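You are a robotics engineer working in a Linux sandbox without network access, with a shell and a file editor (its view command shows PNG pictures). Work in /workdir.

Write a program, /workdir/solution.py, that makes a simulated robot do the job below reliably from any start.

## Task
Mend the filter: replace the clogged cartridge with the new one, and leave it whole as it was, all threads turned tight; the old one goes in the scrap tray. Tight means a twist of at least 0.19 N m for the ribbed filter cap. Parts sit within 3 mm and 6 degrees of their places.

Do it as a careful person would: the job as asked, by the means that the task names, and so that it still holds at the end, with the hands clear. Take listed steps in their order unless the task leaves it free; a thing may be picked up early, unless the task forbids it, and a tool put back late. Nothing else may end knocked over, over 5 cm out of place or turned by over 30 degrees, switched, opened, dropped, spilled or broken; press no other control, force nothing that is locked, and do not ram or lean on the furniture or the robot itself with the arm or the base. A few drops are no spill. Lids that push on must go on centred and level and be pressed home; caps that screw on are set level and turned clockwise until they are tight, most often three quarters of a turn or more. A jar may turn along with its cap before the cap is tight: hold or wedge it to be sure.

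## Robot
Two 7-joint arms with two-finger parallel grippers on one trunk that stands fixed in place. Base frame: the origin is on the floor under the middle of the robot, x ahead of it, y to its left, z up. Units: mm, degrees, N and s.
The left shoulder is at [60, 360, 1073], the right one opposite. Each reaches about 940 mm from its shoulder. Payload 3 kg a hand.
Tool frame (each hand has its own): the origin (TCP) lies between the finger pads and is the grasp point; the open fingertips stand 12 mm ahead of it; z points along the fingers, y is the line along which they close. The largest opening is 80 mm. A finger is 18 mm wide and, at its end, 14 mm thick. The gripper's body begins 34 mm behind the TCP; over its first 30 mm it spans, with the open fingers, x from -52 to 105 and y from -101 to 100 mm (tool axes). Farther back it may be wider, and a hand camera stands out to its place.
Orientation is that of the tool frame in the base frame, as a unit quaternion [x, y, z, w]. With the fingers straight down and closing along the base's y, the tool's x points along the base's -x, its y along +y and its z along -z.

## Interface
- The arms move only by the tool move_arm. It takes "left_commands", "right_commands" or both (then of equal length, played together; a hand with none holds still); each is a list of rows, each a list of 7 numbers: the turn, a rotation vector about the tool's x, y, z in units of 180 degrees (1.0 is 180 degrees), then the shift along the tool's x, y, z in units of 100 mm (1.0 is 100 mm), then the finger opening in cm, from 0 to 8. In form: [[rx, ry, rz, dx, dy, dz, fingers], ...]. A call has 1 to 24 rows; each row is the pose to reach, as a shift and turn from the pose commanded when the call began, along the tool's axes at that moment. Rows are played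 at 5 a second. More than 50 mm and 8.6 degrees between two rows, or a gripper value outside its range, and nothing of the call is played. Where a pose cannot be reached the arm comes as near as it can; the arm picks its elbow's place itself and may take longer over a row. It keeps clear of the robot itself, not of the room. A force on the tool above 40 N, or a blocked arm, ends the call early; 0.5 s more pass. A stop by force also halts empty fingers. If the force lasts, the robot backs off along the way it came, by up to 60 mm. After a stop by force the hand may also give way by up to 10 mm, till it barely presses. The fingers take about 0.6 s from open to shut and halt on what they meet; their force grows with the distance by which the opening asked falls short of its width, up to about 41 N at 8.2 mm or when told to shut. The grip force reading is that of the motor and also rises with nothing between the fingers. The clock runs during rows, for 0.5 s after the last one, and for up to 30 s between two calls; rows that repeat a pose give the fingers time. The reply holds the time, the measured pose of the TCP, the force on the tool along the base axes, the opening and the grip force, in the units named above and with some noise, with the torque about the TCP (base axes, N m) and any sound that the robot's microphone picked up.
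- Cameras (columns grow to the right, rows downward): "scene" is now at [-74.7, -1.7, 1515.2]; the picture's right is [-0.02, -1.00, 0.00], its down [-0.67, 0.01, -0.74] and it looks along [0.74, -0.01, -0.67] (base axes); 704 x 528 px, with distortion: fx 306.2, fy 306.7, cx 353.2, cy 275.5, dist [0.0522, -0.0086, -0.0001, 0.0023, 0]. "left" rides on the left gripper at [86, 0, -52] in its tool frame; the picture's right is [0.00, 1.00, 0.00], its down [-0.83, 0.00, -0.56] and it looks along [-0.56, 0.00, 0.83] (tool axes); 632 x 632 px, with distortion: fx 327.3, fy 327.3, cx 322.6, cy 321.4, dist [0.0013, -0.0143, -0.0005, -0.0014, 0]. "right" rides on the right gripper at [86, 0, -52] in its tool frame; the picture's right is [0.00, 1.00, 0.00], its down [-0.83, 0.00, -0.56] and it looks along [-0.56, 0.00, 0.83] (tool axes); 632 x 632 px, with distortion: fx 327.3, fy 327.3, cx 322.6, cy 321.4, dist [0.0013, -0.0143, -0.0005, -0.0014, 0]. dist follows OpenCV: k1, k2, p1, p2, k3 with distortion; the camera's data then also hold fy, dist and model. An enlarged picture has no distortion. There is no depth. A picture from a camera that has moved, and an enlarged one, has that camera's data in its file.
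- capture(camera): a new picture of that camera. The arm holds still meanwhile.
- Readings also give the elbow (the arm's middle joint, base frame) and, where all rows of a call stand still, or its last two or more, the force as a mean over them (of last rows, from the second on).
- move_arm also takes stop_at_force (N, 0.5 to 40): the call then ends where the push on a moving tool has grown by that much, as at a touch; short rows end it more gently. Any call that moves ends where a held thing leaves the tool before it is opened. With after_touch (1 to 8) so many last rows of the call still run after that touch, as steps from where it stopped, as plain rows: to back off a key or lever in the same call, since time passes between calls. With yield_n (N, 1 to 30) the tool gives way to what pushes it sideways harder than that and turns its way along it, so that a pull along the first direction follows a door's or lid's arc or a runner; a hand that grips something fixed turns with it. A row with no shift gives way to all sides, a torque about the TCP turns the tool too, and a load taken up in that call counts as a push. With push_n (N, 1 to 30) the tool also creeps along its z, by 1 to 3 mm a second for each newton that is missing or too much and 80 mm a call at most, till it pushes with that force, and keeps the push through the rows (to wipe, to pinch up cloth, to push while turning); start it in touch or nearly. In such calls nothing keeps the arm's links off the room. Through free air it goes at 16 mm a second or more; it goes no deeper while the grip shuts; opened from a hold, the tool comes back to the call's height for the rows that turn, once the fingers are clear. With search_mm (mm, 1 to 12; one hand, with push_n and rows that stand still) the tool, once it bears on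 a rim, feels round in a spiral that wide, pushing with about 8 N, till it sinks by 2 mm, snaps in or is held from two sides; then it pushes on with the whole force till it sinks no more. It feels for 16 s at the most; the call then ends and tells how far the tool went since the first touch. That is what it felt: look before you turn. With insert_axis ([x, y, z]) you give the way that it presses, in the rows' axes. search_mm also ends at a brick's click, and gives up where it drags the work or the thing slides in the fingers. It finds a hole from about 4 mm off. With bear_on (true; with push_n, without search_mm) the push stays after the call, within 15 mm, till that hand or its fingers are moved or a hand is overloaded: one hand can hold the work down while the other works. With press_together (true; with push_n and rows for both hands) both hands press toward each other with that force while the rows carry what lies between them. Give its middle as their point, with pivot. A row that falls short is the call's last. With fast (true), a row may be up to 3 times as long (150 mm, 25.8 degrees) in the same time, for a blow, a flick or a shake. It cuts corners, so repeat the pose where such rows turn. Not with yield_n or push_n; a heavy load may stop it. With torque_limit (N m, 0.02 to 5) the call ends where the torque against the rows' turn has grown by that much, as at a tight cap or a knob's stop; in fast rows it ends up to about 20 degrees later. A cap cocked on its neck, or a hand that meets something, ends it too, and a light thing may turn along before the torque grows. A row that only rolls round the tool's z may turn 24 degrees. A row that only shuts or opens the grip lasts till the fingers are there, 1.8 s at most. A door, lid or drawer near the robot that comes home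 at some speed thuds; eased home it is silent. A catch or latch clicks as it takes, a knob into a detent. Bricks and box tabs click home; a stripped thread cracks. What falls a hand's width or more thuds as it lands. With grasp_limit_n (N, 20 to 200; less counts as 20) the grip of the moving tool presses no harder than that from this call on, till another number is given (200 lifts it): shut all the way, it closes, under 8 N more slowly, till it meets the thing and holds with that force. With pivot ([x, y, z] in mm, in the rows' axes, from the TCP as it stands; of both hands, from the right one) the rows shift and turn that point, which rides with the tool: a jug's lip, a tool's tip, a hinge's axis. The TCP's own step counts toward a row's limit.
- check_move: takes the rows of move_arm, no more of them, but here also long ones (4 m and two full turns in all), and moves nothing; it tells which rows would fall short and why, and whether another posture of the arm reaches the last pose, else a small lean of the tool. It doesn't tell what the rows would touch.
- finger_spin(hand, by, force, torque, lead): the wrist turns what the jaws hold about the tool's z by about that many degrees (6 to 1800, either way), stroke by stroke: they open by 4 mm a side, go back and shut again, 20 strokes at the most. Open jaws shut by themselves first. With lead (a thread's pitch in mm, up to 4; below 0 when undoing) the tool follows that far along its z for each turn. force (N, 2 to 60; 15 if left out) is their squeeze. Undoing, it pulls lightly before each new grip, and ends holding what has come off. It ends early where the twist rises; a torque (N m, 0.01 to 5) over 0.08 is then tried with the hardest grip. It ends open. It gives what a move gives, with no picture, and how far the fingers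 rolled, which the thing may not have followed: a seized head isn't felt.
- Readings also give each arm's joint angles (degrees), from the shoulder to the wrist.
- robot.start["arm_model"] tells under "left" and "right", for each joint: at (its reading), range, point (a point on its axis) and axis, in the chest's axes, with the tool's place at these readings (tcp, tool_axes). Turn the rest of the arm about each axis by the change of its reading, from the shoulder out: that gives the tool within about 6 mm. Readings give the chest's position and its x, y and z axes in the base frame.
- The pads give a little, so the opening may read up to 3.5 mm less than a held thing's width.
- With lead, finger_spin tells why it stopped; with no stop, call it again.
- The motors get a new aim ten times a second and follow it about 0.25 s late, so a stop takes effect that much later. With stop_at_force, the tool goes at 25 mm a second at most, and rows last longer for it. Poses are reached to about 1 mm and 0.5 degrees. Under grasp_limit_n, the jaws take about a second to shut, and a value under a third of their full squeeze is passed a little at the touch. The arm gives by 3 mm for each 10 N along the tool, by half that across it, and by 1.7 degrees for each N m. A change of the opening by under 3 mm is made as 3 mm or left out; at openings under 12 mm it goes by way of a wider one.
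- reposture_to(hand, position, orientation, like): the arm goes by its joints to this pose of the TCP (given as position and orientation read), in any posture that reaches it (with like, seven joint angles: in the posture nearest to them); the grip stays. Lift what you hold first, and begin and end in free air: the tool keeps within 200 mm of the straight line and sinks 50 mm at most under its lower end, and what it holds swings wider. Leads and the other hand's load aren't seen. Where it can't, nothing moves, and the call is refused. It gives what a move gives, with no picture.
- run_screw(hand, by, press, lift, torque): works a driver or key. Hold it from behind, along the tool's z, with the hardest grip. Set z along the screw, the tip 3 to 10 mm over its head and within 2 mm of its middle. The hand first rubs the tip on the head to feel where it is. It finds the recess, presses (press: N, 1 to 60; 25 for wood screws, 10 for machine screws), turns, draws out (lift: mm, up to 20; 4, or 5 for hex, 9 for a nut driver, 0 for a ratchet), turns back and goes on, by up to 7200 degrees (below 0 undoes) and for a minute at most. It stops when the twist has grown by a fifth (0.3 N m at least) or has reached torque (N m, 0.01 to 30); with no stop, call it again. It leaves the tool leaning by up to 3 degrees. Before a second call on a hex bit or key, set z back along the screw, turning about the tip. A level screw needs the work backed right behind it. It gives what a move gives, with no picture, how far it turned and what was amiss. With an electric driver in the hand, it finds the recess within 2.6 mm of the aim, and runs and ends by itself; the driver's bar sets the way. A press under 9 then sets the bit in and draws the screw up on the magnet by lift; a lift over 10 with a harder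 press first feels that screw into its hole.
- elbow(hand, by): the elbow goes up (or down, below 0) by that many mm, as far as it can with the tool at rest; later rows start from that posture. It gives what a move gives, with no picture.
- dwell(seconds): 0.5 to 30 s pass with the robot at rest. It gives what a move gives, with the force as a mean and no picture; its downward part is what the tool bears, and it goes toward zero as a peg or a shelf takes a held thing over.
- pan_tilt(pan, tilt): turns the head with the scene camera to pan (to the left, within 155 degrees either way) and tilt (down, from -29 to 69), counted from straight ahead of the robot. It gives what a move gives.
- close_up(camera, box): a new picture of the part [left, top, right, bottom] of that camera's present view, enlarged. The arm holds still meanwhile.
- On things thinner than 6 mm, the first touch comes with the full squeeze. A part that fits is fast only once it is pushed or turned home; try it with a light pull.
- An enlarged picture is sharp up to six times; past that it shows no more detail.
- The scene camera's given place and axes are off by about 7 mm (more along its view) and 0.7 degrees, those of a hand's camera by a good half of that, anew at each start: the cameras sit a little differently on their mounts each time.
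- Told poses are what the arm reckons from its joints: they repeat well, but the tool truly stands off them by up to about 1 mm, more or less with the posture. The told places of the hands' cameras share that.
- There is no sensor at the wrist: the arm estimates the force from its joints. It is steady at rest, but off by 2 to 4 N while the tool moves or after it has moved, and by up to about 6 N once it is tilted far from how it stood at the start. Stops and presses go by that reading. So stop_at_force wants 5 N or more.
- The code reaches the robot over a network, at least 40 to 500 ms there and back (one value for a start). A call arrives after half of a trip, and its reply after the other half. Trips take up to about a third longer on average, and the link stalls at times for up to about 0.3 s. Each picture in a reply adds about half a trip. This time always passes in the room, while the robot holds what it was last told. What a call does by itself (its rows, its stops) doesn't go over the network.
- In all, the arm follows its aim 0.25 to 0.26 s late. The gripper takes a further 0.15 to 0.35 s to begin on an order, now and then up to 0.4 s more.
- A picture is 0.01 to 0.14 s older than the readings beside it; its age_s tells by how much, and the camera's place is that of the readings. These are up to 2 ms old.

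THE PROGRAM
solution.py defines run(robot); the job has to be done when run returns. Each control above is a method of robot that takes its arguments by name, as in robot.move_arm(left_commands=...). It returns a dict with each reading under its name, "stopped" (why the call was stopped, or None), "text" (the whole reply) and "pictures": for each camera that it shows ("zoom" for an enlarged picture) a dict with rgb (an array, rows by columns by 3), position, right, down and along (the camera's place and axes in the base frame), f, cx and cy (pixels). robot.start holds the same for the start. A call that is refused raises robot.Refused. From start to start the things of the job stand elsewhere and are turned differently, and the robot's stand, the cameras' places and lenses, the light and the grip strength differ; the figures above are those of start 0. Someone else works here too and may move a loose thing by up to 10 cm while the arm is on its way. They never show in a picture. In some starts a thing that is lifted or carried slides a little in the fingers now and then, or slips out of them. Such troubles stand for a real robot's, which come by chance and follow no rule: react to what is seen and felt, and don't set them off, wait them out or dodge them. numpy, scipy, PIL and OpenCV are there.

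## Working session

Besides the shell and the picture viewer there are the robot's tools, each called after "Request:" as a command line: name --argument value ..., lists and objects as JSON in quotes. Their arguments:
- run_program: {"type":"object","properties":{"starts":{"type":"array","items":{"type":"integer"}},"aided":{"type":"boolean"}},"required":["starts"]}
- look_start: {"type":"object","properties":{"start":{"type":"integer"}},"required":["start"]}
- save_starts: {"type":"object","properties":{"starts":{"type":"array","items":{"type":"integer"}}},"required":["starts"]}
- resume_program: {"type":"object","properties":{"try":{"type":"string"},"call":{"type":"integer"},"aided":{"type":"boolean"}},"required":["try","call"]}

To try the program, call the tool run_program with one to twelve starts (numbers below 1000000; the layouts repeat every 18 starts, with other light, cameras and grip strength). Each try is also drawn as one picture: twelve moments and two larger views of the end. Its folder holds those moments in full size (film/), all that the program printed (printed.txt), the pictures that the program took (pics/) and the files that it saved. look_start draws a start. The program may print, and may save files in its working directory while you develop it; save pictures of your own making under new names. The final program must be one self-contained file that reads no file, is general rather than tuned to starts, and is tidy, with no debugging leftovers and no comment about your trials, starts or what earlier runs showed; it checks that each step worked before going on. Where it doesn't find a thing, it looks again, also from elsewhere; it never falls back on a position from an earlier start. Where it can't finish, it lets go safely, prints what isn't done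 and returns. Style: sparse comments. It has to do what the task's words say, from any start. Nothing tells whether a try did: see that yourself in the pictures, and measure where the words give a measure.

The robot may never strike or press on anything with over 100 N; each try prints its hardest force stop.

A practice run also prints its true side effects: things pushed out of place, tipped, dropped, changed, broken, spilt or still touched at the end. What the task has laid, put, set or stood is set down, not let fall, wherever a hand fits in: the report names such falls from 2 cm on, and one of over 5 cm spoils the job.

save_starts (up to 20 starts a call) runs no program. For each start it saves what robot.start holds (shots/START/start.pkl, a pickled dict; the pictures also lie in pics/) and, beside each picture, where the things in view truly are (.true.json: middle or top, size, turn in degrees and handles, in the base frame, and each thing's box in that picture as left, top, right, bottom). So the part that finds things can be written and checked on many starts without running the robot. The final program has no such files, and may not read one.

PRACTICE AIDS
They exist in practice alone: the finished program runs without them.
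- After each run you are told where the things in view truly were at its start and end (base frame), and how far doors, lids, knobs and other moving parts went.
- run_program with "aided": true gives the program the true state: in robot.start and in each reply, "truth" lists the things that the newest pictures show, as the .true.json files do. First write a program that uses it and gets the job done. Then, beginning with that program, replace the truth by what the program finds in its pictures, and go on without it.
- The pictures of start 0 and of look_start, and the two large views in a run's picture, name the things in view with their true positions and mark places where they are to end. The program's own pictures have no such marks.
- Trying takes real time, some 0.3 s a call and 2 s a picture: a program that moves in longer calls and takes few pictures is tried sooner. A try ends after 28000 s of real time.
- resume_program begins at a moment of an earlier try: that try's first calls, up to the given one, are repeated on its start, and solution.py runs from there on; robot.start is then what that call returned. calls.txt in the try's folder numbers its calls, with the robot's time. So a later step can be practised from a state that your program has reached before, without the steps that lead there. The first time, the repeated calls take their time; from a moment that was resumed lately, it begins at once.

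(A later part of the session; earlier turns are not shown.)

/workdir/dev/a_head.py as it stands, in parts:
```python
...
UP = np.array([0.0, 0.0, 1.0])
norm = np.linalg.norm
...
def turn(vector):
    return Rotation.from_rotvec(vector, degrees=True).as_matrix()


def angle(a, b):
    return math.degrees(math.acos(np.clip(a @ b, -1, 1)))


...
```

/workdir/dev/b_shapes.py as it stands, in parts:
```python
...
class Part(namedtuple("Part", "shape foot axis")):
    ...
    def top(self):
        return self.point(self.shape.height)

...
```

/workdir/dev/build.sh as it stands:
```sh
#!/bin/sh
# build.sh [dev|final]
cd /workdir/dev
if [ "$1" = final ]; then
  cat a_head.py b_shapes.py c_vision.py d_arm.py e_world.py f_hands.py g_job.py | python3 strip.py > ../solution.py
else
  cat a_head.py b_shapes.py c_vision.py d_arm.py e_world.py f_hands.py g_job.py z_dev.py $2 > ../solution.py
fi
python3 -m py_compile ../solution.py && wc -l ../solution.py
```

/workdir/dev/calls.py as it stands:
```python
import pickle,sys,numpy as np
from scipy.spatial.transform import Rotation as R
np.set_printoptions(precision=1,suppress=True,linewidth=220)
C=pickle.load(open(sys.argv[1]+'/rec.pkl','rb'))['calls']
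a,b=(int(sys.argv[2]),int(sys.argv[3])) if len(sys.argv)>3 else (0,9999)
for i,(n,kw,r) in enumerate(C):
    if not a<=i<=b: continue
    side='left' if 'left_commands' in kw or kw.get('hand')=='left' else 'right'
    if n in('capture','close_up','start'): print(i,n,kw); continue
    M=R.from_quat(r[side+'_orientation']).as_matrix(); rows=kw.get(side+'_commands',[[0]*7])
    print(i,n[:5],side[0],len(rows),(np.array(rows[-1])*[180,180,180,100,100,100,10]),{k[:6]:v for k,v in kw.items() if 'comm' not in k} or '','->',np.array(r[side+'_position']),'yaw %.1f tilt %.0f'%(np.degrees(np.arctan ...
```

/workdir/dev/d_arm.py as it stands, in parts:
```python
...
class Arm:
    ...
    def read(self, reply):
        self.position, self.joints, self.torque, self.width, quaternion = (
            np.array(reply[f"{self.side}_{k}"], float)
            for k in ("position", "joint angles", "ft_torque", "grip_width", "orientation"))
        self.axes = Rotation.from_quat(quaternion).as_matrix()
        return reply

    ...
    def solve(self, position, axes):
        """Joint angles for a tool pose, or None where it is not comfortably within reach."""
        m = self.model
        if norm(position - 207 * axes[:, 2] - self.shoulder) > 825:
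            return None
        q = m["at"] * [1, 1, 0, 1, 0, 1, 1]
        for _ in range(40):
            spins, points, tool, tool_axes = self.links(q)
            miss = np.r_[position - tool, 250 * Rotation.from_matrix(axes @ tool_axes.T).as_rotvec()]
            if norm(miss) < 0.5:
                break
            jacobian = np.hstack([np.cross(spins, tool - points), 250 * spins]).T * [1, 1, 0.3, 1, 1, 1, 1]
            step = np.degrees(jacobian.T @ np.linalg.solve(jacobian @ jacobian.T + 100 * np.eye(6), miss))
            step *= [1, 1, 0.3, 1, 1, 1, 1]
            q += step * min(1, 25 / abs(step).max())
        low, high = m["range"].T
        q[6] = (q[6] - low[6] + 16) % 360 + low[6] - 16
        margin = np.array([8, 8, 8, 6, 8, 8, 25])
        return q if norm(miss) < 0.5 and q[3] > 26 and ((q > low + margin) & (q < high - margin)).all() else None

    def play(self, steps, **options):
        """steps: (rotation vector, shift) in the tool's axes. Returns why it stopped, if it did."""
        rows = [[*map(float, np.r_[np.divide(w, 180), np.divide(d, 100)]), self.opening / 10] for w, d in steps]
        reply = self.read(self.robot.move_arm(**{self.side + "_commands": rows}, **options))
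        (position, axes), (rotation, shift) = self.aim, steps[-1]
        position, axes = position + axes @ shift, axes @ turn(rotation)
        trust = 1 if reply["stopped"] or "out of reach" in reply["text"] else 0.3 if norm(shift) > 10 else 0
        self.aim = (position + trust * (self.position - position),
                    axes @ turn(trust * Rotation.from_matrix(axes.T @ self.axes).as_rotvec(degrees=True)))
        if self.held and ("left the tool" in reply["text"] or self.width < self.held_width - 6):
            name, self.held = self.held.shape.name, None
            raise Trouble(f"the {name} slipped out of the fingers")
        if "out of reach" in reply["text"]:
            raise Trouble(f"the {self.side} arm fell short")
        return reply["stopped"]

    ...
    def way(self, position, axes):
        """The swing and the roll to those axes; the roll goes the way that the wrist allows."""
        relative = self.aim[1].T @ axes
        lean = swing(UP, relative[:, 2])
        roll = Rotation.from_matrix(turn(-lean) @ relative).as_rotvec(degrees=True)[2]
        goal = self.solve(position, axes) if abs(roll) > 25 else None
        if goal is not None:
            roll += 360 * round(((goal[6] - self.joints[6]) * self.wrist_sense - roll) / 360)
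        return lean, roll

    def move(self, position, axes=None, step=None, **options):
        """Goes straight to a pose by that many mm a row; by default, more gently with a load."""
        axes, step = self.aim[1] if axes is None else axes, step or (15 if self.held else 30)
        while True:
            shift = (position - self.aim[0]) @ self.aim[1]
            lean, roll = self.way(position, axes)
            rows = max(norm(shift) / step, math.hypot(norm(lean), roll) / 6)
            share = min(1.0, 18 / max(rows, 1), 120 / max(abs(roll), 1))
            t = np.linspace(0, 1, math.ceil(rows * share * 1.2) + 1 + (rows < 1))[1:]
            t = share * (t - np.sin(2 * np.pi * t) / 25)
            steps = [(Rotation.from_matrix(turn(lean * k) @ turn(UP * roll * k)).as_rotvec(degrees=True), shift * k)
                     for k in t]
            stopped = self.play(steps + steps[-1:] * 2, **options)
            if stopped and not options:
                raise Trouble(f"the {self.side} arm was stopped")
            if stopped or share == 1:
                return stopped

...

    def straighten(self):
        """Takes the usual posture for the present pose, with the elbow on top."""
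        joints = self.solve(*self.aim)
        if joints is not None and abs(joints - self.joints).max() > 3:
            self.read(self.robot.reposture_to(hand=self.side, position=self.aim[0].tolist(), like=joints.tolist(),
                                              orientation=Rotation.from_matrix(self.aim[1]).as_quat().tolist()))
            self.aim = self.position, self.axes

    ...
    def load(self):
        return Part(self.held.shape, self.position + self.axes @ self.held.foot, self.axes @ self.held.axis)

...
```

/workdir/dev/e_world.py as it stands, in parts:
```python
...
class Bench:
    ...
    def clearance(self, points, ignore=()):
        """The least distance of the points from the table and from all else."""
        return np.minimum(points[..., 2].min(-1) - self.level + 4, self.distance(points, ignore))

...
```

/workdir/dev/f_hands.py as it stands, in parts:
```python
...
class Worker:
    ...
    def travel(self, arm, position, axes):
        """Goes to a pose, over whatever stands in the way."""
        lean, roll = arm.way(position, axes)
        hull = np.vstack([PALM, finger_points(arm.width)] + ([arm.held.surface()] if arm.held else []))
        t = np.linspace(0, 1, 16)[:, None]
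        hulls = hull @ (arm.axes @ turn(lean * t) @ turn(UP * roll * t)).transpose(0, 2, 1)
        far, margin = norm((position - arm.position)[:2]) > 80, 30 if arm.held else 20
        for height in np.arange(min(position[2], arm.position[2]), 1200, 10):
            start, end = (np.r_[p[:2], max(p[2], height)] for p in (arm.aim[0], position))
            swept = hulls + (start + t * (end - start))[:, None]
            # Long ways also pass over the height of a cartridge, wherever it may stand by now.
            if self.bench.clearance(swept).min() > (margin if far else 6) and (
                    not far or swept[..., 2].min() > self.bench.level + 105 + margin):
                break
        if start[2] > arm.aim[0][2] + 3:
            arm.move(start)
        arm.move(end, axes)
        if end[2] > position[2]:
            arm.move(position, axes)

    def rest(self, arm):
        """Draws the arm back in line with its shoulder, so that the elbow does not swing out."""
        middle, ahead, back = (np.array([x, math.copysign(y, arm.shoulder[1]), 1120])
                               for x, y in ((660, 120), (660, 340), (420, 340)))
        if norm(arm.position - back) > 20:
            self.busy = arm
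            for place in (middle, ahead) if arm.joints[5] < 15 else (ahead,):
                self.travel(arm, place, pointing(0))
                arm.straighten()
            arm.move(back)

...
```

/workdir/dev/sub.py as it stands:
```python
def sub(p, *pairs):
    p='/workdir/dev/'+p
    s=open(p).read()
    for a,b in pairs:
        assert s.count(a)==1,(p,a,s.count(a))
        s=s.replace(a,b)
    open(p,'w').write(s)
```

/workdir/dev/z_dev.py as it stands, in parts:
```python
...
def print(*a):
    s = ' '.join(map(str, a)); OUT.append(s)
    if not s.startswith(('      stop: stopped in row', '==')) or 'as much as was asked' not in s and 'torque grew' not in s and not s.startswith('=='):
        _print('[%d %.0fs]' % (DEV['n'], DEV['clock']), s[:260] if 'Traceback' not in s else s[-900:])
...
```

```bash
cd /workdir; grep -v "^ *File\|^    " runs/025_start2/log.txt | tail -18 | cut -c1-200; python3 dev/calls.py runs/025_start2 44 72 x | cut -c1-190; python3 - <<'EOF'
import pickle
R=pickle.load(open('runs/025_start2/rec.pkl','rb'))['calls']
for n in range(44,72):
    if 'right_joint angles' in R[n][2] and R[n][0]!='capture': print(n,R[n][0],R[n][2]['right_joint angles'],R[n][2]['right_grip_force'])
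print(R[0][2]['arm_model']['right']['range'])
print(R[49][2]['text'])
EOF
```

```text
 42  107s study   new car [ 772. -208.  795.] 0* err [0.  0.1 1.3] 0* [0.8 0.8]
 44  112s there   new car [ 772. -207.  796.] 0* err [0.4 0.6 1.6] 0* [0.7  0.3  0.51 0.31]
 46  118s closed  32.6
Trouble: the new cartridge slipped out of the fingers.
 53  133s first   new car [ 709. -240.  758.] 91* err [1.  0.9 1.1] 90* [0.26 0.82 0.45 0.43 0.42 0.25 0.19]
 55  136s first   new car [ 709. -241.  758.] 90* err [0.6 0.5 1.1] 90* [0.82 0.82 0.38 0.26 0.25 0.21 0.13]
 57  142s study   new car [ 709. -241.  759.] 90* err [0.7 0.1 1.8] 90* [0.82 0.81]
 60  152s there   new car [ 708. -241.  758.] 90* err [0.2 0.3 1.5] 90* [ 0.8  -0.54  0.26 -0.37]
 62  159s closed  32.3
extra {'right hand out of reach, approached as far as the arm can': 'row 6 (row 6: joint 5, 6 at its end (1 is at the shoulder); short by 3.0 mm and 5.0 degrees)'}
Trouble: the right arm fell short.
extra {'right hand out of reach, approached as far as the arm can': 'row 3 (row 3: joint 5, 6 at its end (1 is at the shoulder); short by 12.0 mm and 1.0 degrees)'}
Trouble: the right arm fell short.
extra {'right hand out of reach, approached as far as the arm can': 'row 5 (row 5: joint 5, 6 at its end (1 is at the shoulder); short by 16.0 mm and 1.0 degrees)'}
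Traceback (most recent call last):
<run_path>.Trouble: the right arm fell short

cpu 7 clock 181.0 MB 398
44 capture {'camera': 'right'}
45 move_ r 13 [-0.1  0.  -0.  34.5 -0.  29.  54.9] {'stop_a': 9} -> [ 771.8 -207.9  840.7] yaw 26.2 tilt 50 w 55.0 F [-0.2, 2.4, -3.0] Tz -0.3  
46 move_ r 2 [0. 0. 0. 0. 0. 0. 0.] {'grasp_': 200} -> [ 771.9 -208.   840.8] yaw 26.2 tilt 50 w 32.6 F [-0.1, 2.1, -3.1] Tz -0.27  
47 move_ r 10 [ 0.   0.   0.  -9.2 -0.  -7.7  0. ] {'stop_a': 10} -> [ 772.2 -207.8  852.9] yaw 26.2 tilt 50 w 32.6 F [-0.7, 1.3, -5.4] Tz -0.2  
48 move_ r 4 [  0.    0.    0.  -13.7  -0.  -11.6   0. ]  -> [ 771.8 -207.5  870.5] yaw 26.2 tilt 50 w 32.6 F [1.4, 2.3, -6.9] Tz -0.29  
49 move_ r 11 [  0.    0.    0.  -84.1  -0.2 -70.5   0. ]  -> [ 771.3 -207.8  919.5] yaw 26.1 tilt 50 w 0.0 F [-0.4, 2.3, -5.6] Tz -0.21  stopped in row 5 (right hand):
50 move_ r 2 [ 0.  0.  0.  0.  0.  0. 30.]  -> [ 771.4 -208.   919.2] yaw 26.1 tilt 50 w 30.1 F [-0.9, 2.8, -4.5] Tz -0.29  
51 move_ r 6 [ -0.    0.    0.  -31.9  -0.  -26.8  30. ]  -> [ 771.5 -208.1  961.2] yaw 26.2 tilt 50 w 30.1 F [-0.6, 2.5, -3.5] Tz -0.33  
52 move_ r 19 [-28.8  44.2 -61.5  43.8   0.2  36.8  30. ]  -> [ 771.4 -208.4  904.2] yaw 92.3 tilt 0 w 30.1 F [1.0, 2.0, -0.9] Tz 0.08  
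53 capture {'camera': 'right'}
54 move_ r 6 [-0.  -0.   1.7 29.8 63.5 30.4 30. ]  -> [ 709.1 -240.4  874. ] yaw 90.3 tilt 0 w 30.1 F [0.3, 1.5, -2.0] Tz -0.07  
55 capture {'camera': 'right'}
56 move_ r 18 [  0.   -0.   80.    0.3   0.4 -14.5  30. ]  -> [ 708.2 -239.8  887.7] yaw 10.6 tilt 0 w 30.1 F [0.5, 1.2, -0.5] Tz -0.03  
57 capture {'camera': 'right'}
58 move_ r 24 [-27.4 -10.4 103.   28.   -8.9  53.9  54.9]  -> [ 682.3 -254.1  834.4] yaw -97.1 tilt 25 w 55.0 F [-0.5, 1.0, -2.5] Tz -0.08  
59 move_ r 14 [ -7.3  12.8  57.9 -14.8 -23.2  20.1  54.9]  -> [ 668.8 -261.5  803.8] yaw -152.7 tilt 40 w 55.0 F [1.3, 1.5, -4.7] Tz -0.08  
60 capture {'camera': 'right'}
61 move_ r 13 [  0.    0.    0.  -28.8  -0.   34.5  54.9] {'stop_a': 9} -> [ 668.3 -261.6  759.1] yaw -152.6 tilt 40 w 55.0 F [1.1, 1.3, -0.1] Tz -0.27  
62 move_ r 2 [0. 0. 0. 0. 0. 0. 0.] {'grasp_': 200} -> [ 668.3 -261.6  759.2] yaw -152.6 tilt 40 w 32.3 F [0.6, 1.6, -0.4] Tz -0.3  
63 move_ r 10 [ 0.   0.   0.   7.6  0.  -9.2  0. ] {'stop_a': 10} -> [ 667.8 -261.7  770.7] yaw -152.6 tilt 40 w 32.3 F [0.7, 1.5, -3.7] Tz -0.25  
64 move_ r 4 [  0.    0.    0.   11.6   0.1 -13.9   0. ]  -> [ 668.8 -262.   789.2] yaw -152.6 tilt 40 w 32.3 F [0.2, 1.3, -4.9] Tz -0.22  
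65 move_ r 4 [  0.    0.    0.   12.8   0.  -15.5   0. ]  -> [ 668.2 -261.6  809.1] yaw -152.6 tilt 40 w 32.3 F [1.6, 0.6, -5.1] Tz -0.14  
66 move_ r 24 [   7.4  -30.1 -102.4   19.1   10.5  -23.1    0. ]  -> [ 673.4 -271.2  839.3] yaw -51.8 tilt 24 w 32.3 F [0.6, -0.3, -3.9] Tz -0.03  
67 move_ r 24 [  5.2 -22.6 104.9 -14.5   4.  -18.1   0. ]  -> [ 672.4 -273.6  842. ] yaw -71.9 tilt 24 w 32.3 F [1.6, 1.1, -0.6] Tz -0.12  
68 move_ r 17 [   0.     0.     0.   -46.2   55.6 -162.     0. ]  -> [ 670.3 -274.   859.3] yaw -71.9 tilt 24 w 32.3 F [-1.1, 0.7, -2.9] Tz -0.2  
69 move_ r 24 [  0.    0.    0.   18.9 -23.   65.5   0. ] {'stop_a': 7} -> [ 670.4 -273.8  828.9] yaw -71.7 tilt 25 w 32.3 F [1.6, -0.8, -0.7] Tz -0.05  stopped in row 12 (right hand)
70 move_ r 2 [ 0.   0.   0.   0.   0.   0.  47.3]  -> [ 670.4 -274.   829. ] yaw -71.8 tilt 25 w 47.4 F [2.1, -0.9, -0.4] Tz -0.08  
71 move_ r 13 [   0.     0.     0.   -34.6   43.1 -119.8   47.3]  -> [ 669.3 -274.7  872. ] yaw -71.8 tilt 25 w 47.4 F [0.6, 0.8, -2.5] Tz -0.01  
45 move_arm [-21.6, 55.0, 40.5, 109.3, 15.1, -23.1, -51.7] 0.0
46 move_arm [-21.6, 55.0, 40.5, 109.3, 15.1, -23.1, -51.7] 24.6
47 move_arm [-21.6, 53.1, 40.5, 110.1, 15.8, -22.3, -51.2] 25.2
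48 move_arm [-21.7, 50.3, 40.5, 111.1, 16.8, -21.1, -50.5] 24.7
49 move_arm [-21.8, 42.8, 40.6, 113.3, 19.2, -17.1, -48.4] 17.3
50 move_arm [-21.9, 42.8, 40.6, 113.3, 19.2, -17.1, -48.4] 0.0
51 move_arm [-21.8, 36.6, 40.3, 114.3, 20.9, -13.0, -46.4] 0.1
52 move_arm [3.6, 42.5, 11.2, 81.2, -9.1, 57.0, -75.3] 0.0
54 move_arm [0.5, 33.6, 11.1, 101.5, -8.6, 45.8, -74.5] 0.0
56 move_arm [12.9, 31.6, -2.6, 102.0, 1.9, 46.4, -1.4] 0.1
58 move_arm [12.0, 31.0, 2.1, 120.2, 51.1, 6.6, 58.1] 0.1
59 move_arm [-1.6, 36.3, 14.6, 110.5, 131.7, 5.3, 29.6] 0.1
61 move_arm [2.6, 41.6, 9.2, 108.0, 136.8, 9.4, 25.1] 0.0
62 move_arm [2.6, 41.5, 9.2, 108.0, 136.8, 9.4, 25.1] 25.1
63 move_arm [1.8, 40.0, 10.2, 108.9, 135.6, 8.5, 26.2] 24.8
64 move_arm [0.3, 37.8, 12.2, 109.8, 133.2, 6.9, 28.4] 24.9
65 move_arm [-2.9, 35.7, 16.0, 110.7, 131.4, 4.6, 29.4] 25.1
66 move_arm [7.2, 44.3, 13.0, 89.5, 137.5, -32.7, -77.3] 24.4
67 move_arm [22.4, 45.9, -10.2, 84.4, 164.8, -32.6, -77.5] 25.3
68 move_arm [22.5, 43.6, -10.0, 85.8, 164.1, -33.1, -77.2] 24.8
69 move_arm [16.9, 45.6, 0.1, 87.7, 148.4, -31.2, -63.6] 25.3
70 move_arm [16.9, 45.6, 0.0, 87.7, 148.4, -31.2, -63.5] 0.1
71 move_arm [22.0, 41.6, -9.3, 87.1, 163.4, -33.0, -76.8] 0.1
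[[-164.0, 164.0], [-99.0, 99.0], [-164.0, 164.0], [6.0, 174.0], [-164.0, 164.0], [-33.0, 179.0], [-209.0, 119.0]]
clock: 124.2
left_position: [419.9, 339.8, 1118.8]
left_orientation: [0.0, 1.0, 0.002, -0.002]
left_wrist_force: [0.3, -2.0, 2.4]
left_ft_torque: [0.28, 0.01, 0.06]
left_grip_width: 80.0
left_grip_force: 0.0
left_joint angles: [2.7, -35.4, 0.5, 145.2, 0.1, 70.4, 3.0]
left_elbow: [-56.2, 365.2, 1378.1]
right_position: [771.3, -207.8, 919.5]
right_orientation: [-0.205, 0.883, 0.095, 0.412]
right_wrist_force: [-0.4, 2.3, -5.6]
right_ft_torque: [-0.38, -0.25, -0.21]
right_grip_width: 0.0
right_grip_force: 17.3
right_joint angles: [-21.8, 42.8, 40.6, 113.3, 19.2, -17.1, -48.4]
right_elbow: [322.0, -406.8, 1262.0]
right joints allow a turn about the tool's z of: [240.0, -270.0]
chest position: [-0.1, -0.0, 1073.0]
chest axes: [[1.0, 0.0001, 0.0002], [-0.0001, 1.0, -0.0001], [-0.0002, 0.0001, 1.0]]
head pan, tilt: [0.3, 42.7]
stopped in row 5 (right hand): the held thing left the tool; the commanded pose is now the measured one
```

```bash
cd /workdir; cat > solution.py <<'EOF'
import pickle, numpy as np
def run(robot):
    print(list(robot.start.keys()))
    R=pickle.load(open('/workdir/runs/025_start2/rec.pkl','rb'))['calls']
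    r=robot.move_arm(**R[66][1]); print(r['right_joint angles'])
    r=robot.check_move(**R[67][1]); print(r)
    r=robot.check_move(right_commands=[R[67][1]['right_commands'][-1]]); print(r)
    r=robot.check_move(right_commands=[[0,0,0,0,0,-.5,0]]); print(r)
    r=robot.check_move(right_commands=[[0,0,0,0,0,-.5,0],[0,0,0,0,0,-2.5,0]]); print(r)
EOF
```

```text
(no output)
```

Request:
resume_program --try "025_start2" --call 65 --aided true

```text
start 2: the program ran to its end; ended at 172 s after 5 calls; force stops 0; side effects: filter cartridge is still touched; picture: runs/026_start2/film.png
truly, at the start (base frame, mm): washer filter body middle [676.0, -34.0, 802.0], turned -95.0 degrees; cartridge middle [772.0, -208.0, 794.0], turned 131.0 degrees; ribbed filter cap middle [676.0, -34.0, 882.0], turned -95.0 degrees; clogged cartridge middle [676.0, -34.0, 837.0], turned -95.0 degrees; scrap tray top [720.0, 210.0, 744.0], turned -90.0 degrees; scrap tray middle [720.0, 210.0, 757.0], turned -90.0 degrees
truly, at the end (base frame, mm): washer filter body middle [676.0, -34.0, 802.0], turned -95.0 degrees; cartridge middle [668.0, -249.0, 800.0], turned -127.0 degrees; ribbed filter cap middle [676.0, -34.0, 882.0], turned -95.0 degrees; clogged cartridge middle [676.0, -34.0, 837.0], turned -95.0 degrees; scrap tray top [720.0, 210.0, 744.0], turned -90.0 degrees; filter leaflet middle [1070.0, -170.0, 873.0], turned -76.0 degrees
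08.0], 'yaw': -95.0, 'tilt': 0, 'foot_top_z': [783.0, 891.0]}, {'name': 'scrap tray', 'top': [720.0, 210.0, 744.0], 'size': [194.0, 144.0], 'yaw': -90.0}, {'name': 'filter leaflet', 'centre': [1070.0, -170.0, 873.0], 'size': [420.0, 193.0, 265.0], 'yaw': -76.0, 'tilt': 0, 'foot_top_z': [740.0, 1005.0]}], 'pictures': {}}
{'stopped': None, 'text': 'every row is in reach', 'every row is in reach': '', 'truth': [{'name': 'washer filter body', 'centre': [676.0, -34.0, 802.0], 'size': [160.0, 150.0, 125.0], 'yaw': -95.0, 'tilt': 0, 'foot_top_z': [740.0, 865.0]}, {'name': 'cartridge', 'centre': [668.0, -249.0, 800.0], 'size': [34.0, 34.0, 108.0], 'yaw': -127.0, 'tilt': 34, 'foot_top_z': [742.0, 858.0]}, {'name': 'ribbed filter cap', 'centre': [676.0, -34.0, 882.0], 'size': [54.0, 54.0, 66.0], 'yaw': -95.0, 'tilt': 0, 'foot_top_z': [849.0, 915.0]}, {'name': 'clogged cartridge', 'centre': [676.0, -34.0, 837.0], 'size': [34.0, 34.0, 108.0], 'yaw': -95.0, 'tilt': 0, 'foot_top_z': [783.0, 891.0]}, {'name': 'scrap tray', 'top': [720.0, 210.0, 744.0], 'size': [194.0, 144.0], 'yaw': -90.0}, {'name': 'filter leaflet', 'centre': [1070.0, -170.0, 873.0], 'size': [420.0, 193.0, 265.0], 'yaw': -76.0, 'tilt': 0, 'foot_top_z': [740.0, 1005.0]}], 'pictures': {}}
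{'stopped': None, 'text': 'right hand would fall short: row 2 (row 2: joint 5, 6 at its end (1 is at the shoulder); short by 161.0 mm and 1.0 degrees; another posture of the arm reaches the last pose)', 'right hand would fall short': 'row 2 (row 2: joint 5, 6 at its end (1 is at the shoulder); short by 161.0 mm and 1.0 degrees; another posture of the arm reaches the last pose)', 'truth': [{'name': 'washer filter body', 'centre': [676.0, -34.0, 802.0], 'size': [160.0, 150.0, 125.0], 'yaw': -95.0, 'tilt': 0, 'foot_top_z': [740.0, 865.0]}, {'name': 'cartridge', 'centre': [668.0, -249.0, 800.0], 'size': [34.0, 34.0, 108.0], 'yaw': -127.0, 'tilt': 34, 'foot_top_z': [742.0, 858.0]}, {'name': 'ribbed filter cap', 'centre': [676.0, -34.0, 882.0], 'size': [54.0, 54.0, 66.0], 'yaw': -95.0, 'tilt': 0, 'foot_top_z': [849.0, 915.0]}, {'name': 'clogged cartridge', 'centre': [676.0, -34.0, 837.0], 'size': [34.0, 34.0, 108.0], 'yaw': -95.0, 'tilt': 0, 'foot_top_z': [783.0, 891.0]}, {'name': 'scrap tray', 'top': [720.0, 210.0, 744.0], 'size': [194.0, 144.0], 'yaw': -90.0}, {'name': 'filter leaflet', 'centre': [1070.0, -170.0, 873.0], 'size': [420.0, 193.0, 265.0], 'yaw': -76.0, 'tilt': 0, 'foot_top_z': [740.0, 1005.0]}], 'pictures': {}}
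```

```bash
cd /workdir; cut -c1-330 runs/026_start2/printed.txt; cat dev/slip.py; python3 - <<'EOF'
import pickle,glob,numpy as np
for d in sorted(glob.glob('runs/0[12]*/rec.pkl')):
    R=pickle.load(open(d,'rb'))['calls']
    q=np.array([c[2][s+'_joint angles'] for c in R if 'left_joint angles' in c[2] for s in ('left','right')])
    short=sum('out of reach' in c[2].get('text','') for c in R)
    if abs(q[:,4]).max()>75 or short: print(d[5:-8],'q5max',abs(q[:,4]).max(),'q6min',q[:,5].min(),'short',short)
EOF
```

```text
['stopped', 'text', 'clock', 'left_position', 'left_orientation', 'left_wrist_force', 'left_mean force', 'left_ft_torque', 'left_grip_width', 'left_grip_force', 'left_joint angles', 'left_elbow', 'right_position', 'right_orientation', 'right_wrist_force', 'right_mean force', 'right_ft_torque', 'right_grip_width', 'right_grip_for
[7.2, 44.3, 13.0, 89.5, 137.5, -32.7, -77.3]
{'stopped': None, 'text': 'right hand would fall short: row 6, 7, 8, 9, 10, 11, 12, 13, 14, 15, 16, 17, 18, 19, 20, 21, 22, 23, 24 (row 6: joint 5, 6 at its end (1 is at the shoulder); short by 3.0 mm and 5.0 degrees; another posture of the arm reaches the last pose)', 'right hand would fall short': 'row 6, 7, 8, 9, 10, 11, 12, 
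{'stopped': None, 'text': 'right hand would fall short: row 1 (row 1: joint 5, 6 at its end (1 is at the shoulder); short by 15.0 mm and 66.0 degrees; another posture of the arm reaches the last pose)', 'right hand would fall short': 'row 1 (row 1: joint 5, 6 at its end (1 is at the shoulder); short by 15.0 mm and 66.0 degrees; 
{'stopped': None, 'text': 'every row is in reach', 'every row is in reach': '', 'truth': [{'name': 'washer filter body', 'centre': [676.0, -34.0, 802.0], 'size': [160.0, 150.0, 125.0], 'yaw': -95.0, 'tilt': 0, 'foot_top_z': [740.0, 865.0]}, {'name': 'cartridge', 'centre': [668.0, -249.0, 800.0], 'size': [34.0, 34.0, 108.0], 'yaw
{'stopped': None, 'text': 'right hand would fall short: row 2 (row 2: joint 5, 6 at its end (1 is at the shoulder); short by 161.0 mm and 1.0 degrees; another posture of the arm reaches the last pose)', 'right hand would fall short': 'row 2 (row 2: joint 5, 6 at its end (1 is at the shoulder); short by 161.0 mm and 1.0 degrees; 
import pickle,sys,numpy as np
np.set_printoptions(precision=0,suppress=True,linewidth=220)
for d in sys.argv[1:]:
    try: C=pickle.load(open(d+'/rec.pkl','rb'))['calls']
    except Exception: continue
    for i,(n,kw,r) in enumerate(C):
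        if 'left the tool' in (r.get('stopped') or ''):
            side='left' if 'left_commands' in kw else 'right'
            print(d)
            for j in range(i-3,i+8):
                n,kw,r=C[j]; rows=kw.get(side+'_commands',[[0]*7])
                print('  ',j,n[:5],'%.1f'%r.get('clock',0),len(rows),np.array(rows[-1])*[180,180,180,100,100,100,10],np.array(r.get(side+'_position',0)),r.get(side+'_grip_width'),r.get('heard',''),[(t['name'][:9],t['centre'],t['tilt']) for t in r.get('truth',[]) if t['name'] in('cartridge','ribbed filter cap') and 'centre' in t and j>=i-1],(r.get('stopped') or '')[:18])
011_start13 q5max 89.4 q6min 3.3 short 1
018_start30 q5max 118.2 q6min -26.1 short 0
020_start113 q5max 80.4 q6min -18.6 short 0
021_start206 q5max 20.9 q6min -11.6 short 2
021_start210 q5max 33.1 q6min -14.6 short 2
022_start108 q5max 85.0 q6min -9.8 short 0
025_start2 q5max 164.8 q6min -33.1 short 3
```

```bash
cd /workdir/dev; python3 - <<'EOF'
exec(open('sub.py').read())
sub('d_arm.py',
('''    def play(self, steps, **options):
        """steps: (rotation vector, shift) in the tool's axes. Returns why it stopped, if it did."""
        rows = [[*map(float, np.r_[np.divide(w, 180), np.divide(d, 100)]), self.opening / 10] for w, d in steps]
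        reply = self.read(self.robot.move_arm(**{self.side + "_commands": rows}, **options))
''','''    def commands(self, steps):
        """steps: (rotation vector, shift) in the tool's axes."""
        rows = [[*map(float, np.r_[np.divide(w, 180), np.divide(d, 100)]), self.opening / 10] for w, d in steps]
        return {self.side + "_commands": rows}

    def play(self, steps, **options):
        """Returns why the move stopped, if it did."""
        reply = self.read(self.robot.move_arm(**self.commands(steps), **options))
'''),
('''            t = share * (t - np.sin(2 * np.pi * t) / 25)
            steps = [(Rotation.from_matrix(turn(lean * k) @ turn(UP * roll * k)).as_rotvec(degrees=True), shift * k)
                     for k in t]
''','''            steps = [(rotvec(turn(lean * k) @ turn(UP * roll * k)), shift * k)
                     for k in share * (t - np.sin(2 * np.pi * t) / 25)]
'''),
('''axes @ turn(trust * Rotation.from_matrix(axes.T @ self.axes).as_rotvec(degrees=True)))''','''axes @ turn(trust * rotvec(axes.T @ self.axes)))'''),
('''        roll = Rotation.from_matrix(turn(-lean) @ relative).as_rotvec(degrees=True)[2]''','''        roll = rotvec(turn(-lean) @ relative)[2]'''),
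('''250 * Rotation.from_matrix(axes @ tool_axes.T).as_rotvec()]''','''250 * np.radians(rotvec(axes @ tool_axes.T))]'''),
('''    def straighten(self):
        """Takes the usual posture for the present pose, with the elbow on top."""
        joints = self.solve(*self.aim)
        if joints is not None and abs(joints - self.joints).max() > 3:
            self.read(self.robot.reposture_to(hand=self.side, position=self.aim[0].tolist(), like=joints.tolist(),
                                              orientation=Rotation.from_matrix(self.aim[1]).as_quat().tolist()))
''','''    def can_follow(self, poses):
        steps = [(rotvec(self.aim[1].T @ axes), (position - self.aim[0]) @ self.aim[1]) for position, axes in poses]
        return "fall short" not in self.robot.check_move(**self.commands(steps))["text"]

    def reposture(self, position, axes):
        """Goes by the joints to a pose, into the usual posture with the elbow on top."""
        joints = self.solve(position, axes)
        if joints is not None and abs(joints - self.joints).max() > 3:
            self.read(self.robot.reposture_to(hand=self.side, position=position.tolist(), like=joints.tolist(),
                                              orientation=Rotation.from_matrix(axes).as_quat().tolist()))
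'''))
sub('a_head.py',('''def angle(a, b):''','''def rotvec(rotation):
    return Rotation.from_matrix(rotation).as_rotvec(degrees=True)


def angle(a, b):'''))
sub('f_hands.py',
('''        t = np.linspace(0, 1, 16)[:, None]
        hulls = hull @ (arm.axes @ turn(lean * t) @ turn(UP * roll * t)).transpose(0, 2, 1)
        far, margin = norm((position - arm.position)[:2]) > 80, 30 if arm.held else 20
        for height in np.arange(min(position[2], arm.position[2]), 1200, 10):
            start, end = (np.r_[p[:2], max(p[2], height)] for p in (arm.aim[0], position))
            swept = hulls + (start + t * (end - start))[:, None]
            # Long ways also pass over the height of a cartridge, wherever it may stand by now.
            if self.bench.clearance(swept).min() > (margin if far else 6) and (
                    not far or swept[..., 2].min() > self.bench.level + 105 + margin):
                break
        if start[2] > arm.aim[0][2] + 3:
            arm.move(start)
        arm.move(end, axes)
        if end[2] > position[2]:
            arm.move(position, axes)
''','''        t = np.linspace(0, 1, 22)[:, None]
        turning = arm.aim[1] @ turn(lean * t) @ turn(UP * roll * t)
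        far = norm((position - arm.position)[:2]) > 80
        margin = 30 if arm.held else 20 if far else 10
        for height in np.arange(min(position[2], arm.position[2]), 1200, 10):
            start, end = (np.r_[p[:2], max(p[2], height)] for p in (arm.aim[0], position))
            line = start + t * (end - start)
            swept = hull @ turning.transpose(0, 2, 1) + line[:, None]
            # Long ways also pass over the height of a cartridge, wherever it may stand by now.
            if self.bench.clearance(swept).min() > margin and (
                    not far or swept[..., 2].min() > self.bench.level + 105 + margin):
                break
        if arm.can_follow([*zip(line, turning), (position, axes)]):
            if start[2] > arm.aim[0][2] + 3:
                arm.move(start)
            arm.move(end, axes)
        else:
            # The wrist would wind itself up: change the posture, high above everything.
            start, end = (np.r_[p[:2], max(p[2], self.bench.level + 320)] for p in (start, end))
            (arm.move if arm.can_follow([(start, arm.aim[1])]) else arm.reposture)(start, arm.aim[1])
            arm.reposture(end, axes)
        if end[2] > position[2]:
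            arm.move(position, axes)
'''),
('''                arm.straighten()
''','''                arm.reposture(*arm.aim)
'''))
EOF
grep -n "straighten" *.py; ./build.sh dev x_push.py
```

```text
1578 ../solution.py
```

Request:
run_program --starts '[20,21]' --aided true

```text
start 20: the program ran to its end; ended at 344 s after 172 calls; force stops 0; side effects: none; picture: runs/027_start20/film.png
truly, at the start (base frame, mm): washer filter body middle [676.0, -34.0, 802.0], turned -95.0 degrees; cartridge middle [772.0, -208.0, 794.0], turned 131.0 degrees; ribbed filter cap middle [676.0, -34.0, 882.0], turned -95.0 degrees; clogged cartridge middle [676.0, -34.0, 837.0], turned -95.0 degrees; scrap tray top [720.0, 210.0, 744.0], turned -90.0 degrees; scrap tray middle [720.0, 210.0, 757.0], turned -90.0 degrees
truly, at the end (base frame, mm): washer filter body middle [676.0, -34.0, 802.0], turned -95.0 degrees; cartridge middle [709.0, -269.0, 756.0], turned -179.0 degrees; ribbed filter cap middle [676.0, -34.0, 882.0], turned -95.0 degrees; clogged cartridge middle [676.0, -34.0, 837.0], turned -95.0 degrees; scrap tray top [720.0, 210.0, 744.0], turned -90.0 degrees; filter leaflet middle [1070.0, -170.0, 873.0], turned -76.0 degrees
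    (110, [879.0, -323.0, 757.0], [34.0, 34.0, 108.0], -177.0, 90)
[113 208s]     (113, [879.0, -323.0, 757.0], [34.0, 34.0, 108.0], -177.0, 90)
[114 208s] extra {'every row is in reach': ''}
[117 213s] extra {'every row is in reach': ''}
[119 219s]    found [ 879. -323.  759.] [-0.05  1.   -0.01]
[119 219s] push [-80.  -4.   0.] 30 0 180 clear 3.0 False [ 914. -321.  762.]
[120 219s] extra {'right hand would fall short': 'row 19, 20, 21, 22, 23 (row 19: joint 7 at its end (1 is at the shoulder); short by 3.0 mm and 7.0 degrees; another posture of the arm reaches the last pose)'}
[121 219s] extra {'every row is in reach': ''}
[127 244s]    stopped None [ 822. -326.  762.] expected [ 799. -327.  759.] [0.5, 0.4, -0.9]
[128 244s]     (128, [794.0, -327.0, 756.0], [34.0, 34.0, 108.0], -179.0, 90)
[131 248s]     (131, [794.0, -327.0, 756.0], [34.0, 34.0, 108.0], -179.0, 90)
[132 248s] extra {'every row is in reach': ''}
[135 254s] extra {'every row is in reach': ''}
[137 259s]    found [ 794. -326.  758.] [-0.03  1.   -0.01]
[137 259s] push [-80.  -2.   0.] 40 0 180 clear -1.0 False [ 827. -325.  762.]
[138 259s] extra {'every row is in reach': ''}
[143 282s]    stopped None [ 736. -328.  761.] expected [ 714. -328.  758.] [1.4, -0.3, -0.4]
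[144 282s]     (144, [704.0, -331.0, 756.0], [34.0, 34.0, 108.0], -177.0, 90)
[147 287s]     (147, [704.0, -331.0, 756.0], [34.0, 34.0, 108.0], -177.0, 90)
[148 287s] extra {'every row is in reach': ''}
[151 293s] extra {'every row is in reach': ''}
[153 298s]    found [ 705. -331.  758.] [-0.05  1.   -0.01]
[153 298s] push [-3. 60. -0.] 30 0 180 clear 5.0 True [ 702. -409.  762.]
[154 298s] extra {'every row is in reach': ''}
[159 320s]    stopped None [ 699. -336.  762.] expected [ 702. -271.  758.] [1.3, -0.7, -0.3]
[160 320s]     (160, [709.0, -269.0, 756.0], [34.0, 34.0, 108.0], -179.0, 90)
[163 324s]     (163, [709.0, -269.0, 756.0], [34.0, 34.0, 108.0], -179.0, 90)
[164 324s] extra {'right hand would fall short': 'row 16, 17, 18, 19, 20, 21, 22, 23 (row 16: joint 7 at its end (1 is at the shoulder); short by 2.0 mm and 178.0 degrees; another posture of the arm reaches the last pose)'}
[165 324s] extra {'right hand would fall short': 'row 1 (row 1: joint 7 at its end (1 is at the shoulder); short by 166.0 mm and 0.0 degrees; another posture of the arm reaches the last pose)'}
[170 338s] extra {'every row is in reach': ''}
[172 343s]    found [ 709. -269.  759.] [-0.02  1.   -0.01]
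[172 343s] cpu 12 clock 343.4 MB 398

start 21: the program ran to its end; ended at 489 s after 223 calls; force stops 0; side effects: none; picture: runs/027_start21/film.png
truly, at the start (base frame, mm): washer filter body middle [759.0, -148.0, 802.0], turned -152.0 degrees; cartridge middle [719.0, -304.0, 794.0], turned 58.0 degrees; ribbed filter cap middle [759.0, -148.0, 882.0], turned -152.0 degrees; clogged cartridge middle [759.0, -148.0, 837.0], turned -152.0 degrees; scrap tray top [720.0, 260.0, 744.0], turned -90.0 degrees
truly, at the end (base frame, mm): washer filter body middle [759.0, -148.0, 802.0], turned -152.0 degrees; cartridge middle [713.0, -303.0, 756.0], turned 2.0 degrees; ribbed filter cap middle [759.0, -148.0, 882.0], turned -152.0 degrees; clogged cartridge middle [759.0, -148.0, 837.0], turned -152.0 degrees; scrap tray top [720.0, 260.0, 744.0], turned -90.0 degrees; filter leaflet middle [1088.0, -149.0, 873.0], turned -101.0 degrees
3.  762.]
[170 354s] extra {'right hand would fall short': 'row 19, 20, 21, 22, 23 (row 19: joint 7 at its end (1 is at the shoulder); short by 3.0 mm and 7.0 degrees; another posture of the arm reaches the last pose)'}
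[171 354s] extra {'every row is in reach': ''}
[177 381s]    stopped None [ 823. -328.  762.] expected [ 800. -328.  757.] [-0.2, 0.4, -1.0]
[178 381s]     (178, [797.0, -329.0, 756.0], [34.0, 34.0, 108.0], 3.0, 90)
[181 386s]     (181, [797.0, -329.0, 756.0], [34.0, 34.0, 108.0], 3.0, 90)
[182 386s] extra {'every row is in reach': ''}
[185 392s] extra {'every row is in reach': ''}
[187 398s]    found [ 797. -328.  757.] [-0.05  1.   -0.01]
[187 398s] push [-80.  -4.   0.] 40 0 180 clear -0.0 False [ 830. -326.  762.]
[188 398s] extra {'every row is in reach': ''}
[193 423s]    stopped None [ 738. -330.  762.] expected [ 717. -332.  757.] [0.3, -1.4, 0.1]
[194 423s]     (194, [709.0, -333.0, 756.0], [34.0, 34.0, 108.0], 3.0, 90)
[197 428s]     (197, [709.0, -333.0, 756.0], [34.0, 34.0, 108.0], 3.0, 90)
[198 428s] extra {'right hand would fall short': 'row 16, 17, 18, 19, 20, 21, 22, 23 (row 16: joint 5, 6 at its end (1 is at the shoulder); short by 2.0 mm and 94.0 degrees; another posture of the arm reaches the last pose)'}
[199 428s] extra {'every row is in reach': ''}
[204 442s] extra {'every row is in reach': ''}
[206 447s]    found [ 709. -333.  758.] [-0.04  1.   -0.01]
[206 447s] push [-3. 60. -0.] 30 0 180 clear 5.0 True [ 706. -411.  762.]
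[207 447s] extra {'every row is in reach': ''}
[211 467s]    stopped stopped in row 20 (right hand): the force on the tool changed by as much as was asked; the commanded pose now lies on the row's line, as far along as the tool got [ 704. -371.  762.] expected [ 706. -273.  758.] [-2.5, -2.2, -0.6]
[212 467s]     (212, [713.0, -303.0, 756.0], [34.0, 34.0, 108.0], 1.0, 90)
[215 473s]     (215, [713.0, -303.0, 756.0], [34.0, 34.0, 108.0], 2.0, 90)
[216 473s] extra {'right hand would fall short': 'row 16, 17, 18, 19, 20, 21, 22, 23 (row 16: joint 7 at its end (1 is at the shoulder); short by 3.0 mm and 179.0 degrees; another posture of the arm reaches the last pose)'}
[217 473s] extra {'right hand would fall short': 'row 1 (row 1: joint 7 at its end (1 is at the shoulder); short by 137.0 mm and 0.0 degrees; another posture of the arm reaches the last pose)'}
[221 482s] extra {'every row is in reach': ''}
[223 488s]    found [ 713. -303.  758.] [-0.03  1.    0.  ]
[223 488s] cpu 17 clock 488.4 MB 398
```

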